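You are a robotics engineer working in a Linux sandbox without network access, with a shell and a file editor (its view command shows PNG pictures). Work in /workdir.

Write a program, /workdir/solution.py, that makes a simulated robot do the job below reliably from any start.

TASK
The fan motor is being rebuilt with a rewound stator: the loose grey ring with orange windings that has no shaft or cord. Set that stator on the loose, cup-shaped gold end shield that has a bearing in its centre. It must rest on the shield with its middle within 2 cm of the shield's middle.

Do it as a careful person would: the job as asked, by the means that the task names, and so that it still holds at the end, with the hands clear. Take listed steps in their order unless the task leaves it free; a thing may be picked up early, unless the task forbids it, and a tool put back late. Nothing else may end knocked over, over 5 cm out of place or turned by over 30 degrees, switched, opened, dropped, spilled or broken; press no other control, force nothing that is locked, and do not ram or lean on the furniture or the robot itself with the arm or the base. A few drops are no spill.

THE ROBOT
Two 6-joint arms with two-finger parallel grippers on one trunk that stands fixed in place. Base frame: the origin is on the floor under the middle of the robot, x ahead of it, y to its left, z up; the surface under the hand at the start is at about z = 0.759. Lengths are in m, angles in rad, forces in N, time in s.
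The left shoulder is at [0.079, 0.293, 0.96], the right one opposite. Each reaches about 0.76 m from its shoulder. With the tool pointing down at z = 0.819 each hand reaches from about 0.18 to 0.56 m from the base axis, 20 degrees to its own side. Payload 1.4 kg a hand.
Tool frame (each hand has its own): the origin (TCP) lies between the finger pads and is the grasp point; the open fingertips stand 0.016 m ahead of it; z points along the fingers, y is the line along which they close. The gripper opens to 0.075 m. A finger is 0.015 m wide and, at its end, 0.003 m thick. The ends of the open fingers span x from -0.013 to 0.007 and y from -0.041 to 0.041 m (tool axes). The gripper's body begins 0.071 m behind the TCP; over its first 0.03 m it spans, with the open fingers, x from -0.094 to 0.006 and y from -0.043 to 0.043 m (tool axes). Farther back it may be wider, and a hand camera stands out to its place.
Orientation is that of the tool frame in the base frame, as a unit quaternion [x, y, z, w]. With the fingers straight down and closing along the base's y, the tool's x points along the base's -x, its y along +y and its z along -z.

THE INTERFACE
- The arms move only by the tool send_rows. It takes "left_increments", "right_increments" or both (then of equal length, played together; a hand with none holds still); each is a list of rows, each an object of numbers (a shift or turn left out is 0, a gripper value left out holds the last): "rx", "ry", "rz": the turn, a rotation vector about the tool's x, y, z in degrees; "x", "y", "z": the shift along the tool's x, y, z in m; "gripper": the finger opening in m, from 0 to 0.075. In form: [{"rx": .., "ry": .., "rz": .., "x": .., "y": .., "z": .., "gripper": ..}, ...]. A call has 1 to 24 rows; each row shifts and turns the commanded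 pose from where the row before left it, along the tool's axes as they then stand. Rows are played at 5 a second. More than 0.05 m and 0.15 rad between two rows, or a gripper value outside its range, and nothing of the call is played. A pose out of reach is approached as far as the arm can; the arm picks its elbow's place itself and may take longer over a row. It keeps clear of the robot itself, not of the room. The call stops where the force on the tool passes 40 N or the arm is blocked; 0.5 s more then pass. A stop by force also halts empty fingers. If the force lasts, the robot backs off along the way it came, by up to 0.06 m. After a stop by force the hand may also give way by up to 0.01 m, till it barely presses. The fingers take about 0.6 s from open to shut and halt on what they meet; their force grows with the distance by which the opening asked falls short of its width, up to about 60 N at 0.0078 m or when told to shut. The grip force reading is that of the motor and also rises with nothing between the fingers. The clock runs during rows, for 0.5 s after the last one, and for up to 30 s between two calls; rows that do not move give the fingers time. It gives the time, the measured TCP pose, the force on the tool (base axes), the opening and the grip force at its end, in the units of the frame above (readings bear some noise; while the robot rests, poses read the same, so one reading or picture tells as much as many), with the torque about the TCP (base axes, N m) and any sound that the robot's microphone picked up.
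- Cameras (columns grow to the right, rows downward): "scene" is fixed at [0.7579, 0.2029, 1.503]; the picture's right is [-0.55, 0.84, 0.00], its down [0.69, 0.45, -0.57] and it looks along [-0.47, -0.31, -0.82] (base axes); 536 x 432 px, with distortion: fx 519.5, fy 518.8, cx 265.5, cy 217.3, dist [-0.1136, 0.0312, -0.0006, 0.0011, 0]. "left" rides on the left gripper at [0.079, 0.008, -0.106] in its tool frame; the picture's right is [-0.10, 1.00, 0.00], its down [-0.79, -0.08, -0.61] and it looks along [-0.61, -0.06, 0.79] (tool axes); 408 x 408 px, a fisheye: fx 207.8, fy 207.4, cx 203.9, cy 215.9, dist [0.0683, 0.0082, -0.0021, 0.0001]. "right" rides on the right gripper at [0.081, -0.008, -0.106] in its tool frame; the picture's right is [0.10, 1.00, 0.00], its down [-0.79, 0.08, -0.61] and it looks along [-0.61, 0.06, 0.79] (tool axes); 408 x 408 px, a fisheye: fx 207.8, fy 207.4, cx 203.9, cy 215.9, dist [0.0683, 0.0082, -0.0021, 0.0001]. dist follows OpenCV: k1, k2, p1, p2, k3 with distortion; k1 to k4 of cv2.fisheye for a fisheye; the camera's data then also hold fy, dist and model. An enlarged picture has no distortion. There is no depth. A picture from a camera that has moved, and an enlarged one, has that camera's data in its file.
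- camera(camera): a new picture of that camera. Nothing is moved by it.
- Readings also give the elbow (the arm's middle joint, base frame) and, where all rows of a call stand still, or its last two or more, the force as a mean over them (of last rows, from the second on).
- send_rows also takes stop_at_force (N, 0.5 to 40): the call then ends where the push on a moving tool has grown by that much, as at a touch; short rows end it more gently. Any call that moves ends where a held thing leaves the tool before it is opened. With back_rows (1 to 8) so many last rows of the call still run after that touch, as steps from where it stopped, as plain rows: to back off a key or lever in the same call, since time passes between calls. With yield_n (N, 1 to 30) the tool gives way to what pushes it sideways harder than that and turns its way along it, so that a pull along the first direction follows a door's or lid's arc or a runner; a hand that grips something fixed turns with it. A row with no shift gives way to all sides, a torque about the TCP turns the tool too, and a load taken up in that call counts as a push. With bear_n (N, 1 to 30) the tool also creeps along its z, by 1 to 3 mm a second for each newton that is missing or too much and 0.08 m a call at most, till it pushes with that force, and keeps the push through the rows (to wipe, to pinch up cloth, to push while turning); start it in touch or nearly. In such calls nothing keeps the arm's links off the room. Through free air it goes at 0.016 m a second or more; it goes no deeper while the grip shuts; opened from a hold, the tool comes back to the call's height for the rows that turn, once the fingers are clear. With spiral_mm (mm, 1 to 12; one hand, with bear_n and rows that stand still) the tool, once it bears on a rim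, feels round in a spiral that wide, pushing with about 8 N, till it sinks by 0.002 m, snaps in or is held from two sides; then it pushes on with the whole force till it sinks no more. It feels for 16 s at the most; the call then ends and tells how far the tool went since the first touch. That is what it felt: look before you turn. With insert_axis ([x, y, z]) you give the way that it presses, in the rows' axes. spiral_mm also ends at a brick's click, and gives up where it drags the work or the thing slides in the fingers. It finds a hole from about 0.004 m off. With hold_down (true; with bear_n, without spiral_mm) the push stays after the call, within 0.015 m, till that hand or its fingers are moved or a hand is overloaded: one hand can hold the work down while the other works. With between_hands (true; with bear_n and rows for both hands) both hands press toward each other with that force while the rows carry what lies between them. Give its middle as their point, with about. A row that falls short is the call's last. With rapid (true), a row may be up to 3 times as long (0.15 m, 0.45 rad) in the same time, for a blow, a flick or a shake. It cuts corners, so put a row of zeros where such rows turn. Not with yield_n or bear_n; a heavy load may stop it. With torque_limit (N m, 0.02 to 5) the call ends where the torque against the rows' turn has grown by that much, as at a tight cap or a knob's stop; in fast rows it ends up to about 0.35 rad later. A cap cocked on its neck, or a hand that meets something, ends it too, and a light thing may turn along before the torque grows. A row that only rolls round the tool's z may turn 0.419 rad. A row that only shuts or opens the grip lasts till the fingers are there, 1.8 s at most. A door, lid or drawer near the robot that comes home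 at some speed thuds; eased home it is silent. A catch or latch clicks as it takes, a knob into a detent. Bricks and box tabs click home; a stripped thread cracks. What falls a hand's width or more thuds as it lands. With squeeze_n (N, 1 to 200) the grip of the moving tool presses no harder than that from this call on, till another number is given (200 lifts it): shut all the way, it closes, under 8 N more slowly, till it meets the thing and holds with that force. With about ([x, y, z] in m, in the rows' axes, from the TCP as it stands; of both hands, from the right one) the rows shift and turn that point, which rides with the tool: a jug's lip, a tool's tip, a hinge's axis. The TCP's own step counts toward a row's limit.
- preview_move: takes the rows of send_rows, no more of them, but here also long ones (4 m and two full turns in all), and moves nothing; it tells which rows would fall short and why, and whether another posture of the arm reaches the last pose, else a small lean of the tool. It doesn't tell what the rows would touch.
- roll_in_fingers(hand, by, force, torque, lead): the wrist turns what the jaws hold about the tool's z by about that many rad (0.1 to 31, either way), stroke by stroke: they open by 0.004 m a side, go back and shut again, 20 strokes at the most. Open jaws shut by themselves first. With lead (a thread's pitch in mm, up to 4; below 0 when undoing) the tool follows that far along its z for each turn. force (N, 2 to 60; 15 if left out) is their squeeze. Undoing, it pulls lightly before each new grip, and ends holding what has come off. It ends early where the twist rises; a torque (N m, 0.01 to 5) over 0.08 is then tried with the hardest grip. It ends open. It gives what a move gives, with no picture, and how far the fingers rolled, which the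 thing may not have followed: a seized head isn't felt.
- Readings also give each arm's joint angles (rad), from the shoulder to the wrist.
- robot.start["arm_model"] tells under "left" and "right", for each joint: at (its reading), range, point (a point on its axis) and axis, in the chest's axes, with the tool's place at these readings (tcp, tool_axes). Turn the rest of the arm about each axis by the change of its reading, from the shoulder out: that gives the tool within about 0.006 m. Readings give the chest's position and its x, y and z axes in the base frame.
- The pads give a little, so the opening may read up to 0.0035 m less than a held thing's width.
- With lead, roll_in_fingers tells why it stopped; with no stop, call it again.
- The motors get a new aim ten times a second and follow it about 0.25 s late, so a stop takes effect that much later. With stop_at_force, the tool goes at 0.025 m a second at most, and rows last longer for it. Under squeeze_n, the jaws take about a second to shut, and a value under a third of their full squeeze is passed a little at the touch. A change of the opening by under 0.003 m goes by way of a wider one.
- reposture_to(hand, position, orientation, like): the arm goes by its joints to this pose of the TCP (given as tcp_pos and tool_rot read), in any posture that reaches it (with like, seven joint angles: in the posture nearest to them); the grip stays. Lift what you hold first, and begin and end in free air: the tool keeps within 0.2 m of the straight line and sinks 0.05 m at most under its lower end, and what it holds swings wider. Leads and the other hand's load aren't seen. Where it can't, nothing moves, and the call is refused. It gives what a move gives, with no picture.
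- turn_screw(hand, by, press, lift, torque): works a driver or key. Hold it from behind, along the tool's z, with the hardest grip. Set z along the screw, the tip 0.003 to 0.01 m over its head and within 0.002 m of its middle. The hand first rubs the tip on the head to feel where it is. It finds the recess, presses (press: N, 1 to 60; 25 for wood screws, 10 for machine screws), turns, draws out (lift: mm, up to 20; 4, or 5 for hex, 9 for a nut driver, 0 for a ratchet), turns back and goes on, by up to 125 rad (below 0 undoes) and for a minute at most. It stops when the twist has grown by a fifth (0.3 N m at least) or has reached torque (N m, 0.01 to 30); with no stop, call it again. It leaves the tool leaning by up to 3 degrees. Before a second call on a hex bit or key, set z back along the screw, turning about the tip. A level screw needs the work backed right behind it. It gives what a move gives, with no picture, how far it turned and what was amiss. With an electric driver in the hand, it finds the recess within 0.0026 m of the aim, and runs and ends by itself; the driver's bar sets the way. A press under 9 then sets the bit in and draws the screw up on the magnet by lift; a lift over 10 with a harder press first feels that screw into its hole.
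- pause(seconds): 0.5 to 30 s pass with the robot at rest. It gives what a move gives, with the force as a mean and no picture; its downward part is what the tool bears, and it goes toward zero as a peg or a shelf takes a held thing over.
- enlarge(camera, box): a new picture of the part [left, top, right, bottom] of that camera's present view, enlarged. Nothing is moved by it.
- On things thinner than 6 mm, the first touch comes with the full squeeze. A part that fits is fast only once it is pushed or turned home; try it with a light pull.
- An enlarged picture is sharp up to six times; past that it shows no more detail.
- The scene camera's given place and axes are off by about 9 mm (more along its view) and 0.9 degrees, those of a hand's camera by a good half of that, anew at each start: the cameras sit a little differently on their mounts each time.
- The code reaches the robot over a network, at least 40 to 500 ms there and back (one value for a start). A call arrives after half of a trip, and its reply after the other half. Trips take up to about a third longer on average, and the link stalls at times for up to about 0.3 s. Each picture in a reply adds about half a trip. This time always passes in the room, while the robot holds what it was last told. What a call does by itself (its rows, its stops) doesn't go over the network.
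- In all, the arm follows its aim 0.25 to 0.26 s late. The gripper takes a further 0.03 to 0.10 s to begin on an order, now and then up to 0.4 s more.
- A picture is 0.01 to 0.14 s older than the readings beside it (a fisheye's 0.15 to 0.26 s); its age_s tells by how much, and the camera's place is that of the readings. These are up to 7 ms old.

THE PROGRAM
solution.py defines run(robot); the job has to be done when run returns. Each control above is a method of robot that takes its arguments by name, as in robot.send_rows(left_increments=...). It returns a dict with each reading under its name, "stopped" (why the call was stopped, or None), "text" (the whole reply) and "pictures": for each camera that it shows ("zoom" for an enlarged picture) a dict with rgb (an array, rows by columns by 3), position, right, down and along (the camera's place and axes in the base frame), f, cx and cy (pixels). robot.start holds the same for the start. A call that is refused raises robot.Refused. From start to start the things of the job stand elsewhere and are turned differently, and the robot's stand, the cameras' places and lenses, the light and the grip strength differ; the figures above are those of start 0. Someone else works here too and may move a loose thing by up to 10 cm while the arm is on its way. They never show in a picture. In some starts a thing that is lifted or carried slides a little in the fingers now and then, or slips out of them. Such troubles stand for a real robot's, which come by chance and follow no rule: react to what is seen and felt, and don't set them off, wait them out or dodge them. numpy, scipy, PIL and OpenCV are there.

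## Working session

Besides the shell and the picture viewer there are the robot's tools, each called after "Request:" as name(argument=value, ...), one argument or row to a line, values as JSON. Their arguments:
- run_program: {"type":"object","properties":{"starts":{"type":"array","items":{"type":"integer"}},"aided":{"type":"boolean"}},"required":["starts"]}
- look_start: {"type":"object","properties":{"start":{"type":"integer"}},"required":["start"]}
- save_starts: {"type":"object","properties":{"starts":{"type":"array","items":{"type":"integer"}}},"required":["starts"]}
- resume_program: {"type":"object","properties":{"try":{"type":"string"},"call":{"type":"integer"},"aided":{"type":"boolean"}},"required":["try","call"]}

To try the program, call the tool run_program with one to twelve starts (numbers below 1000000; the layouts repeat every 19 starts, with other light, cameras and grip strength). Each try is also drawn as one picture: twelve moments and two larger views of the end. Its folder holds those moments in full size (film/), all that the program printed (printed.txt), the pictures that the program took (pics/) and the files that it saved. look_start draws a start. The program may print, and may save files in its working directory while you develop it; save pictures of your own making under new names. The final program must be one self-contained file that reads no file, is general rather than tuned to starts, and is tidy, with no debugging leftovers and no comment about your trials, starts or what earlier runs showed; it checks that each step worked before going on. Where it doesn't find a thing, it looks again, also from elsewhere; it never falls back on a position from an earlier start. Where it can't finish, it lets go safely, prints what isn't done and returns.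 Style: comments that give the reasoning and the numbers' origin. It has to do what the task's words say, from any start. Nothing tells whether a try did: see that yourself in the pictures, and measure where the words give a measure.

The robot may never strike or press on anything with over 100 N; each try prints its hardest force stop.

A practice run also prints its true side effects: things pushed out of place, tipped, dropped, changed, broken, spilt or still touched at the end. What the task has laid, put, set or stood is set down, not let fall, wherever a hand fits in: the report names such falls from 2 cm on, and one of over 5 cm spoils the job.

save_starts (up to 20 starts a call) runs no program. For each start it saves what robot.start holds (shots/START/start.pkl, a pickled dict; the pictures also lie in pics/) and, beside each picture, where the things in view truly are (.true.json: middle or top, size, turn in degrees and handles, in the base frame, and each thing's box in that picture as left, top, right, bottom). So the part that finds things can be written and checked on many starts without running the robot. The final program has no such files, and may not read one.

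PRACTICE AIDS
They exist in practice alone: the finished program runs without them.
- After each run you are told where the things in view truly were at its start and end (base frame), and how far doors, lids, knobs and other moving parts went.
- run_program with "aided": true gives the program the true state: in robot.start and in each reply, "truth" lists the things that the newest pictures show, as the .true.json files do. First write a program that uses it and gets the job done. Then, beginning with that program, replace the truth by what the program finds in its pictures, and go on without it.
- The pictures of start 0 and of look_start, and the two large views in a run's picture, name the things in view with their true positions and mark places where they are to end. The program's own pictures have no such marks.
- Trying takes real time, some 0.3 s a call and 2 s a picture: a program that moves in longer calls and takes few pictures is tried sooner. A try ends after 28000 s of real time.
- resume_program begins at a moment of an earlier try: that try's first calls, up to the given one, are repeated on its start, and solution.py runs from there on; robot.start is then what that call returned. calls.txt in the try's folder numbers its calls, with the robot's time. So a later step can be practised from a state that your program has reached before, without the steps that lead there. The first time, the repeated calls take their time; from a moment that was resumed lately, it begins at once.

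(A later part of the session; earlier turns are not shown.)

```bash
cd /workdir; cat src/a_vision.py
```

```text
"""Set the rewound stator on the loose end shield of the fan motor.

Both parts are spotted by colour and then measured by fitting edge models to enlarged pictures.
The arm is soft and its readings are some degrees off, so every fine move is steered by what the
hand's own camera sees: fingers, stator and shield in one picture, relative to each other.
The stator is pinched by its upper winding, carried low, and its lower winding is let into the
shield's cup until the iron stack lies on the flange.

Lengths are in m and angles in rad, in the base frame unless said otherwise. The parts' sizes were
measured in enlarged pictures.
"""
from contextlib import suppress
from functools import partial
from itertools import product

import cv2
import numpy as np
from scipy.optimize import least_squares
from scipy.spatial.transform import Rotation

MM = 0.001
DEG = np.pi / 180
UP = np.array([0.0, 0.0, 1.0])
BENCH_Z = 0.759  # From the robot's description; only the first, coarse search leans on it.


class Setback(Exception):
    """A step did not work out; the job lets go safely and takes it up afresh."""


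# ---------------------------------------------------------------- Geometry

def turn(vector):
    return Rotation.from_rotvec(vector).as_matrix()


def rotvec(matrix):
    return Rotation.from_matrix(matrix).as_rotvec()


def unit(v):
    return v / (np.linalg.norm(v, axis=-1, keepdims=True) + 1e-12)


def heading(yaw):
    return np.array([np.cos(yaw), np.sin(yaw), 0.0])


def level_distance(a, b):
    return np.linalg.norm((a - b)[..., :2], axis=-1)


def angle_between(a, b):
    return np.arctan2(np.linalg.norm(np.cross(a, b)), a @ b)


def swing(a, b):
    """The shortest rotation that takes direction a to direction b."""
    return turn(unit(np.cross(a, b)) * angle_between(a, b))


class Pose:
    """A rigid placement; called with points, it maps them out of its own frame."""

    def __init__(self, rot, pos):
        self.rot, self.pos = np.array(rot, float), np.array(pos, float)
        self.axis = self.rot[:, 2]

    def __call__(self, points):
        return points @ self.rot.T + self.pos

    def __mul__(self, other):
        return Pose(self.rot @ other.rot, self(other.pos))

    def __sub__(self, other):
        """The shift and the rotation vector that lead from the other pose to this one."""
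        return np.r_[self.pos - other.pos, rotvec(self.rot @ other.rot.T)]

    def local(self, points):
        return (points - self.pos) @ self.rot

    def inverse(self):
        return Pose(self.rot.T, -self.pos @ self.rot)

    def nudged(self, delta):
        return Pose(turn(delta[3:]) @ self.rot, self.pos + delta[:3])

    def raised(self, height):
        return Pose(self.rot, self.pos + height * UP)


# ---------------------------------------------------------------- Edge models

# What the picture does on crossing an edge to the right of its tangent.
ANY, LIGHTER, DARKER, LESS_RED = range(4)


def circle(radius, z, count, centre=(0.0, 0.0)):
    angle = (np.arange(count) + 0.5) * 2 * np.pi / count
    out = np.stack([np.cos(angle), np.sin(angle), 0 * angle], -1)
    return out * radius + [*centre, z], np.cross(UP, out)


def straight(x, ys, z):
    return np.stack([0 * ys + x, ys, 0 * ys + z], -1), np.tile([0.0, 1.0, 0.0], (len(ys), 1))


def grazed(radius, z, wide, high, eye, side, count):
    """The outer (side 1) or inner (-1) line along which the sight grazes a ring of oval section.

    Gives its points, its tangents and the points' heights over the ring's middle.
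    """
    middle, along = circle(radius, z, count)
    out, ray = np.cross(along, UP), eye - middle
    angle = np.arctan2(ray[:, 2] / high, (ray * out).sum(1) / wide) - side * np.pi / 2
    height = high * np.sin(angle)
    return middle + out * wide * np.cos(angle)[:, None] + UP * height[:, None], side * along, height


def four_times(points, tangents):
    turns = [turn(UP * k * np.pi / 2) for k in range(4)]
    return np.vstack([points @ t.T for t in turns]), np.vstack([tangents @ t.T for t in turns])


def bundle(curves):
    """Join (points, tangents, kind, weight) curves into four arrays with one row a point."""
    points, tangents, kinds, weights = zip(*[
        (p, t, np.full(len(p), kind), np.full(len(p), weight)) for p, t, kind, weight in curves])
    return np.vstack(points), np.vstack(tangents), np.hstack(kinds), np.hstack(weights)


def screened(solid, points, eye, slack):
    """Which points have the solid, grown by slack, between them and the eye."""
    steps = np.geomspace(1, 140, 40)[:, None, None] * MM
    return solid.contains(points + steps * unit(eye - points), slack).any(0)


class Stator:
    """A square iron stack with rounded corners and a ring of winding on either face.

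    The origin is its middle and z its axis; it looks the same either way up.
    """
    name = "stator"
    REST = 23 * MM  # Height of the origin over what it stands on.
    FLAT, CORNER, STACK, BORE = 36.5 * MM, 44 * MM, 7 * MM, 21.2 * MM
    HOLE_AT, HOLE = 28 * MM, 2.25 * MM
    COIL_R, COIL_Z, COIL_WIDE, COIL_HIGH = 27.4 * MM, 16.3 * MM, 4.5 * MM, 6.7 * MM
    FOOT = -REST * UP  # The middle of the lower winding's underside.

    def contains(self, p, slack):
        r, z = np.hypot(p[..., 0], p[..., 1]), abs(p[..., 2])
        stack = ((abs(p[..., :2]).max(-1) < self.FLAT + slack) & (r < self.CORNER + slack)
                 & (r > self.BORE - slack) & (z < self.STACK + slack))
        coil = np.hypot((r - self.COIL_R) / (self.COIL_WIDE + slack),
                        np.maximum(z - self.COIL_Z, 0) / (self.COIL_HIGH + slack)) < 1
        return stack | coil

    def edges(self, eye):
        # The winding is lumpy, so it counts for less than the iron's crisp edges.
        coil = self.COIL_R, self.COIL_Z, self.COIL_WIDE, self.COIL_HIGH
        curves = [(*grazed(*coil, eye, side, 64)[:2], LESS_RED, 0.3) for side in (1, -1)]
        arc, along = circle(self.CORNER, 0.0, 120)
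        corner = abs(arc).max(1) < self.FLAT - 0.5 * MM
        for z in (self.STACK, -self.STACK):
            curves.append((*four_times(*straight(self.FLAT, np.linspace(-20, 20, 17) * MM, z)), ANY, 1.0))
            curves.append((arc[corner] + z * UP, along[corner], ANY, 0.6))
        curves.append((*four_times(*circle(self.HOLE, self.STACK, 10, [self.HOLE_AT] * 2)), LIGHTER, 1.0))
        curves.append((*circle(self.BORE, -self.STACK, 48), ANY, 0.6))
        model = bundle(curves)
        seen = ~screened(self, model[0], eye, -0.4 * MM)
        return [column[seen] for column in model]


class Shield:
    """A cup with a square flange and a bearing in its floor; the origin is the middle of its mouth."""
    name = "end shield"
    REST = 24 * MM
    FLAT, ROUND, RIM, SHEET = 35.9 * MM, 16.1 * MM, 34.3 * MM, 1.5 * MM
    WALL, FILLET = 35.6 * MM, 8 * MM
    HOLE_AT, HOLE = 27.8 * MM, 1.8 * MM
    BEARING_Z = -15.7 * MM
    # Where the bearing's dark bore, bright inner race, dark seal and bright outer race end.
    BEARING = ((3.9 * MM, LIGHTER), (5.8 * MM, DARKER), (9 * MM, LIGHTER), (12.6 * MM, DARKER))

    def in_sight(self, points, eye):
        """Points inside the cup show only through its mouth, those outside only past its flange."""
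        at_mouth = (points - (eye - points) * (points[:, 2] / (eye[2] - points[:, 2] + 1e-9))[:, None])[:, :2]
        past = np.linalg.norm(np.maximum(abs(at_mouth) - self.FLAT + self.ROUND, 0), axis=1) - self.ROUND
        return (points[:, 2] >= -self.SHEET) | np.where(
            points[:, 2] == self.BEARING_Z, np.hypot(*at_mouth.T) < self.RIM, past > 2.5 * MM)

    def edges(self, eye):
        curves = [(*circle(r, self.BEARING_Z, int(r / 0.4 / MM)), kind, 1.0) for r, kind in self.BEARING]
        # One side has a cut-out 20 mm wide, which the model leaves out of account.
        curves.append((*circle(self.RIM, 0.0, 72), ANY, 0.7))
        inset = self.FLAT - self.ROUND
        side = straight(self.FLAT, np.linspace(-inset, inset, 17), 0.0)
        arc = circle(self.ROUND, 0.0, 44, [inset] * 2)
        outline, along = four_times(*(np.vstack([s, a[:11]]) for s, a in zip(side, arc)))
        curves.append((outline, along, ANY, 1.0))
        facing = (np.cross(along, UP) * unit(eye - outline)).sum(1) > 0.3
        curves.append((outline[facing] - self.SHEET * UP, along[facing], ANY, 0.5))
        curves.append((*four_times(*circle(self.HOLE, 0.0, 8, [self.HOLE_AT] * 2)), ANY, 0.7))
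        outline, along, height = grazed(self.WALL - self.FILLET, self.FILLET - self.REST,
                                        self.FILLET, self.FILLET, eye, 1, 96)
        curves.append((outline[height < 0], along[height < 0], ANY, 1.0))
        model = bundle(curves)
        seen = self.in_sight(model[0], eye)
        return [column[seen] for column in model]

    def bearing_contrast(self, view, pose):
        """How much brighter both races are than the seal between them, as a logarithm; 0 if hidden."""
        levels = []
        for (inner, _), (outer, _) in zip(self.BEARING, self.BEARING[1:]):
            ring = circle((inner + outer) / 2, self.BEARING_Z, 36)[0]
            ring = pose(ring[self.in_sight(ring, pose.local(view.eye))])
            ring = ring[view.shows(ring)]
            if len(ring) < 9:
                return 0.0
            levels.append(np.log(np.median(view.sample(view.project(ring))[:, 0])))
        return min(levels[0], levels[2]) - levels[1]


class Stand:
    """The plate that the robot stands on, which overhangs the bench; 8 mm are added all round."""
    LOW, HIGH = np.array([-0.2, -0.44, 0.78]), np.array([0.168, 0.44, 0.855])

    def contains(self, p, slack):
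        return ((p > self.LOW - slack) & (p < self.HIGH + slack)).all(-1)


class Fingers:
    """The two tapering fingers, in the tool frame."""
    TIP = np.array([6, 0, 16]) * MM  # The corner of the pads that is nearest the camera.
    OUTLINE = np.array([[-22, 0, -13], [-10.6, 0, 0], [0, 0, 0], [0, 2.9, 0], [0, 7.75, -26.4]]) * MM

    def __init__(self, opening):
        self.tip = self.TIP + [0, opening / 2, 0]

    def contains(self, p, slack):
        # The slopes are those of the outline's first and last stretch.
        x, y, back = p[..., 0] - self.tip[0], abs(p[..., 1]) - self.tip[1], self.tip[2] - p[..., 2]
        return ((back > -slack) & (x < slack) & (x > -10.6 * MM - 0.88 * back - slack)
                & (y > -slack) & (y < 2.9 * MM + 0.18 * back + slack))

    def edges(self, eye):
        curves = []
        for side in (1, -1):
            corners = (self.OUTLINE + self.tip) * [1, side, 1]
            for a, b, count in zip(corners, corners[1:], (8, 8, 5, 12)):
                share = np.linspace(0.15, 0.85, count)[:, None]
                curves.append((a + share * (b - a), np.tile(unit(b - a), (count, 1)), ANY, 1.0))
        return bundle(curves)


STATOR, SHIELD, STAND = Stator(), Shield(), Stand()


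# ---------------------------------------------------------------- Pictures

def look_up(image, uv):
    where = np.clip(uv.reshape(len(uv), -1, 2), -1e4, 1e4).astype(np.float32)
    values = cv2.remap(image, where, None, cv2.INTER_LINEAR, borderMode=cv2.BORDER_REPLICATE)
    return values.reshape(uv.shape[:-1] + image.shape[2:])


class View:
    """A picture, the camera's pose, and the solids known to stand in front of things."""

    def __init__(self, picture, camera, screens=()):
        self.picture, self.camera, self.eye = picture, camera, camera.pos
        self.screens = list(screens)
        self.size = np.array(picture["rgb"].shape[1::-1])
        red, green, blue = cv2.split(picture["rgb"].astype(np.float32))
        # Brightness, redness, yellowness. Contrasts are divided by the first; the 12 grey levels
        # added to it keep the grain of dark places from counting as edges.
        self.channels = cv2.merge([(red + green + blue) / 3 + 12, red - green, green - blue])
        self.blurred, self.cluttered = {}, {}

    def project(self, points):
        x, y, z = np.moveaxis(self.camera.local(points), -1, 0)
        lens = self.picture
        model, k = lens.get("model"), lens.get("dist")
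        if model == "fisheye":
            r = np.hypot(x, y) + 1e-12
            angle = np.minimum(np.arctan2(r, z), np.pi / 2)
            scale = angle * np.polyval([*k[::-1], 1], angle ** 2) / r
            a, b = x * scale, y * scale
        else:
            a, b = x / np.maximum(z, MM), y / np.maximum(z, MM)
            if model == "radial":
                r2 = np.minimum(a * a + b * b, 1.0)  # The polynomial folds back far outside the picture.
                scale = 1 + k[0] * r2 + k[1] * r2 ** 2 + k[4] * r2 ** 3
                a, b = (a * scale + 2 * k[2] * a * b + k[3] * (r2 + 2 * a * a),
                        b * scale + 2 * k[3] * a * b + k[2] * (r2 + 2 * b * b))
        return np.stack([lens["cx"] + lens["f"] * a, lens["cy"] + lens.get("fy", lens["f"]) * b], -1)

    def covers(self, uv):
        return ((uv >= 4) & (uv <= self.size - 5)).all(-1)

    def shows(self, points):
        seen = self.covers(self.project(points)) & ~screened(STAND, points, self.eye, 0.0)
        for solid, place in self.screens:
            seen &= ~screened(solid, place.local(points), place.local(self.eye), MM)
        return seen

    def sample(self, uv, blur=0.7):
        if blur not in self.blurred:
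            self.blurred[blur] = cv2.GaussianBlur(self.channels, (0, 0), blur)
        return look_up(self.blurred[blur], uv)

    def clutter(self, uv, reach):
        """The mean contrast round these pixels, between points that lie reach to either side."""
        if reach not in self.cluttered:
            smooth = cv2.GaussianBlur(self.channels, (0, 0), 0.5 * reach)
            slope = np.linalg.norm(np.gradient(smooth, axis=(0, 1)), axis=(0, 3)) / smooth[..., 0]
            self.cluttered[reach] = cv2.GaussianBlur(2 * reach * slope, (0, 0), 4 * reach)
        return look_up(self.cluttered[reach], uv)

    def sight_axes(self, point):
        """Two directions across the line of sight to a point, and the one along it."""
        ray = unit(point - self.eye)
        side = unit(np.cross(ray, self.camera.rot[:, 1]))
        return np.array([side, np.cross(ray, side), ray])

    def scale(self, point):
        """Pixels per metre across the line of sight at a point."""
        steps = self.project(point + MM * self.sight_axes(point)[:2]) - self.project(point)
        return np.sqrt(abs(np.linalg.det(steps))) / MM

    def at_height(self, pose, height):
        """A pose slid along the line of sight, where a picture tells least, to a height that is known."""
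        ray = pose.pos - self.eye
        return Pose(pose.rot, self.eye + ray * (height - self.eye[2]) / ray[2])

    def plan(self, centre, half, step):
        """The picture laid out on a level square: its points, their values, and which are in view."""
        count = round(half / step)
        grid = np.arange(-count, count + 1) * step
        points = centre + np.stack(np.broadcast_arrays(grid[:, None], grid[None, :], 0.0), -1)
        uv = self.project(points)
        return points, self.sample(uv), self.covers(uv)

    def edges(self, part, pose):
        """The part's visible edge points with their pixel places, tangents, normals, kinds, weights."""
        points, tangents, kinds, weights = part.edges(pose.local(self.eye))
        uv, seen = self.project(pose(points)), self.shows(pose(points))
        along = unit(self.project(pose(points + 0.1 * MM * tangents)) - uv)
        normal = np.stack([-along[:, 1], along[:, 0]], -1)
        return [column[seen] for column in (points, uv, along, normal, kinds, weights)]


# ---------------------------------------------------------------- Fitting a model to a picture

FEWEST_POINTS = 30  # Five for each of a pose's six unknowns.
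SPREADS = np.array([2, 2, 1.5, 1.2, 0.9, 0.7, 0.5, 0.5]) * MM  # How far edges are sought, round by round.
# A model laid on the wrong place picks up a score of 0.25 to 0.45 from the texture; one that is
# right has 0.5 to 0.8.
TRUSTED, SURE = 0.48, 0.58


def edge_strength(jump, kinds):
    choices = [np.linalg.norm(jump, axis=-1), jump[..., 0], -jump[..., 0], -jump[..., 1]]
    return np.maximum(np.choose(kinds[:, None], choices), 0)


def edges_across(view, edges, scale, reach):
    """The picture's edges along each model point's normal: offsets in pixels, and contrasts at them."""
    _, uv, along, normal, kinds, _ = edges
    step = max(0.5, 0.15 * MM * scale)
    count = int(np.ceil(reach / step)) + 3
    offsets = np.arange(-count, count + 1) * step
    line = uv[:, None] + offsets[None, :, None] * normal[:, None]
    values = sum(view.sample(line + k * 0.5 * MM * scale * along[:, None]) for k in (-1, 0, 1)) / 3
    strength = edge_strength(values[:, 4:] - values[:, :-4], kinds) / values[..., 0].mean(1, keepdims=True)
    before, here, after = strength[:, :-2], strength[:, 1:-1], strength[:, 2:]
    # Only peaks count; a parabola through each places it between the samples.
    fraction = np.clip(0.5 * (before - after) / np.minimum(before - 2 * here + after, -1e-6), -0.5, 0.5)
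    return offsets[3:-3] + fraction * step, here * (here >= before) * (here > after)


def score_of(view, part, pose):
    """The share of the model's points that lie on the strongest edge within 3.5 mm, however faint."""
    edges, scale = view.edges(part, pose), view.scale(pose.pos)
    if len(edges[0]) < FEWEST_POINTS:
        return 0.0
    offsets, contrast = edges_across(view, edges, scale, 3.5 * MM * scale)
    near = contrast * np.exp(-0.5 * (offsets / max(0.4 * MM * scale, 0.7)) ** 2)
    return float(np.average(near.max(1) / (contrast.max(1) + 0.02), weights=edges[5]))  # 2 % is grain.


def fit(view, part, start, slack=0.06):
    """Draw the model onto the picture's edges by robust least squares; gives score and pose.

    A weak spring (20 mm, slack rad) holds it to the start in what the picture does not tell.
    """
    pose, spring = start, np.diag(np.repeat([20 * MM, slack], 3) ** -2.0)
    for spread in SPREADS:
        edges, scale = view.edges(part, pose), view.scale(pose.pos)
        points, uv, _, normal, _, weights = edges
        if len(points) < FEWEST_POINTS:
            break
        pixels = max(spread * scale, 0.7)
        offsets, contrast = edges_across(view, edges, scale, 2.5 * pixels)
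        # Merit levels off above 12 % contrast, so that glints do not outweigh plain edges.
        merit = contrast / (contrast + 0.12) * np.exp(-0.5 * (offsets / pixels) ** 2)
        miss, weights = offsets[np.arange(len(merit)), merit.argmax(1)], weights * merit.max(1)
        jacobian = np.stack([((view.project(pose.nudged(1e-5 * d)(points)) - uv) * normal).sum(1) / 1e-5
                             for d in np.eye(6)], 1)
        delta = np.zeros(6)
        for _ in range(4):
            w = weights / (pixels ** 2 + 4 * (miss - jacobian @ delta) ** 2)
            delta = np.linalg.solve(jacobian.T @ (w[:, None] * jacobian) + spring,
                                    jacobian.T @ (w * miss) - spring @ (pose - start))
        pose = pose.nudged(delta)
    return score_of(view, part, pose), pose


def scan(view, part, pose, across, depth):
    """Shift the model, unturned, over a grid across and along the sight; gives the best merit and pose."""
    step = 1.5 * MM  # Within the first of SPREADS, so that a fit can take over.
    edges = view.edges(part, pose)
    if len(edges[0]) < FEWEST_POINTS:
        return 0.0, pose
    points, _, _, normal, kinds, weights = (column[::1 + len(column) // 150] for column in edges)
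    # A step in depth moves the parts' corners, 44 mm out, by as much as one across.
    steps = step, step, step * np.linalg.norm(pose.pos - view.eye) / STATOR.CORNER
    ranges = [np.arange(-round(r / s), round(r / s) + 1) * s for r, s in zip((across, across, depth), steps)]
    shifts = np.stack(np.meshgrid(*ranges), -1).reshape(-1, 3) @ view.sight_axes(pose.pos)
    uv = view.project(pose(points)[:, None] + shifts)
    reach = max(1.0, round(0.6 * step * view.scale(pose.pos), 1))
    ahead, behind = (view.sample(uv + k * reach * normal[:, None], 0.5 * reach) for k in (1, -1))
    strength = 2 * edge_strength(ahead - behind, kinds) / (ahead + behind)[..., 0]
    # An edge counts by how far it stands out, or the winding's texture would draw every model to it.
    merit = np.average(strength / (strength + 0.04 + 1.5 * view.clutter(uv, reach)), axis=0, weights=weights)
    return merit.max(), Pose(pose.rot, pose.pos + shifts[merit.argmax()])


def best_of(results):
    return max(results, key=lambda result: result[0])


# ---------------------------------------------------------------- Finding a part

def peaks(score, points, count, apart):
    score, found = score.copy(), []
    while len(found) < count and score.max() > 0:
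        best = np.unravel_index(score.argmax(), score.shape)
        found.append((float(score[best]), points[best]))
        score[level_distance(points, points[best]) < apart] = 0
    return found


def ring_contrast(image, step, inner, outer):
    """By how much a ring (radii in mm) exceeds another one round it, at each pixel.

    Of eight sectors the second to fourth weakest count: an edge or a stripe then scores nothing,
    while a finger may cover one sector.
    """
    count = int(max(*inner, *outer) * MM / step) + 1
    a, b = np.mgrid[-count:count + 1, -count:count + 1] * step / MM
    radius, sector = np.hypot(a, b), np.round(np.arctan2(a, b) / (np.pi / 4)) % 8
    contrasts = []
    for k in range(8):
        plus, minus = ((radius >= low) & (radius < high) & (sector == k) for low, high in (inner, outer))
        kernel = plus / plus.sum() - minus / minus.sum()
        contrasts.append(cv2.filter2D(image.astype(np.float32), -1, kernel.astype(np.float32)))
    return np.maximum(np.sort(contrasts, 0)[1:4].mean(0), 0)


def spot(view, part, near, radius, count):
    """Places within radius of a point that have the part's colour and size, the likeliest first."""
    step = 3 * MM if radius > 0.1 else 1.5 * MM
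    lift = UP * (STATOR.COIL_Z if part is STATOR else SHIELD.BEARING_Z / 2)
    points, plan, in_view = view.plan(near + lift, radius + 60 * MM, step)
    red, yellow = plan[..., 1] / plan[..., 0], plan[..., 2] / plan[..., 0]
    if part is STATOR:
        score = ring_contrast(np.clip(red, -0.1, 0.6), step, (22, 32), (42, 52))
    else:
        # Yellower than the bench but not orange, and full of fine reflections, unlike paint.
        gold = np.clip(yellow, 0, 0.5) - 2 * np.maximum(red - 0.2, 0)
        light = np.log(plan[..., 0])
        detail = np.minimum(abs(light - cv2.GaussianBlur(light, (0, 0), 4.5 * MM / step)), 0.1)
        score = np.sqrt(np.prod([ring_contrast(image, step, (10, 32), (48, 60)) for image in (gold, detail)], 0))
    return peaks(score * in_view * (level_distance(points, near) < radius), points - lift, count, 50 * MM)


def spot_bearing(view, near, radius):
    """Places for the shield that show a bearing's bright inner race between dark bore and seal."""
    step, lift = 0.4 * MM, UP * SHIELD.BEARING_Z
    points, plan, in_view = view.plan(near + lift, radius + 12 * MM, step)
    rings = np.hypot(*np.mgrid[-28:29, -28:29]) * step / MM
    kernel = 0
    for low, high, weight in ((0, 3.4, -0.3), (4.1, 5.6, 0.5), (6.2, 8.6, -0.7), (9.3, 11, 0.5)):
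        band = (rings >= low) & (rings < high)
        kernel = kernel + weight * band / band.sum()
    score = cv2.filter2D(np.log(plan[..., 0]), -1, kernel.astype(np.float32))
    return peaks(score * in_view * (level_distance(points, near) < radius), points - lift, 2, 10 * MM)


def fit_any_yaw(view, part, seeds, across):
    """The best fit from these poses, each tried at all turns about its axis (the parts are square)."""
    guesses = [scan(view, part, Pose(seed.rot @ turn(UP * yaw * DEG), seed.pos), across, 45 * MM)
               for seed in seeds for yaw in range(0, 90, 6)]
    guesses.sort(key=lambda guess: -guess[0])
    return [fit(view, part, pose) for _, pose in guesses[:6]]


def locate(view, part, guess, radius):
    """Score and pose of a part that lies within radius of a guess, turned any way about its axis."""
    def seeds(points, tilt=0):
        tilts = [turn(tilt * DEG * heading(k * np.pi / 4)) for k in range(8 if tilt else 1)]
        return [Pose(rot @ guess.rot, point) for point in points for rot in tilts]

    blob = [point for _, point in spot(view, part, guess.pos, radius, 1)] or [guess.pos]
    # The cheap searches come first. The tilts are for a hand whose readings are off, and for a
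    # stator that has slipped and lies with one side in the cup or on its rim.
    if part is STATOR:
        searches = [(seeds(blob), 6), ([guess], 12), (seeds(blob, 6), 6), (seeds(blob, 16), 6)]
    else:
        bearings = [point for _, point in spot_bearing(view, guess.pos, radius)]
        searches = [(seeds(bearings), 1.5), (seeds(blob), 12), ([guess], 12), (seeds(bearings, 6), 1.5)]
    fits = [(0.0, guess)]
    for poses, across in searches:
        fits += fit_any_yaw(view, part, poses, across * MM)
        fits.append(fit(view, part, best_of(fits)[1]))  # From a poor seed, one fit does not get all the way.
        if best_of(fits)[0] > SURE:
            break
    return best_of(fits)


def follow(view, part, expected):
    """Score and pose of a part that is within 6 mm of where it is expected, and hardly turned."""
    starts = expected, scan(view, part, expected, 6 * MM, 6 * MM)[1]
    return best_of([fit(view, part, start, 0.03) for start in starts])


def track(view, part, expected):
    """Like follow, but looks 3 cm round if the part is not plainly there."""
    best = follow(view, part, expected)
    return best if best[0] > SURE else best_of([best, locate(view, part, expected, 30 * MM)])
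```

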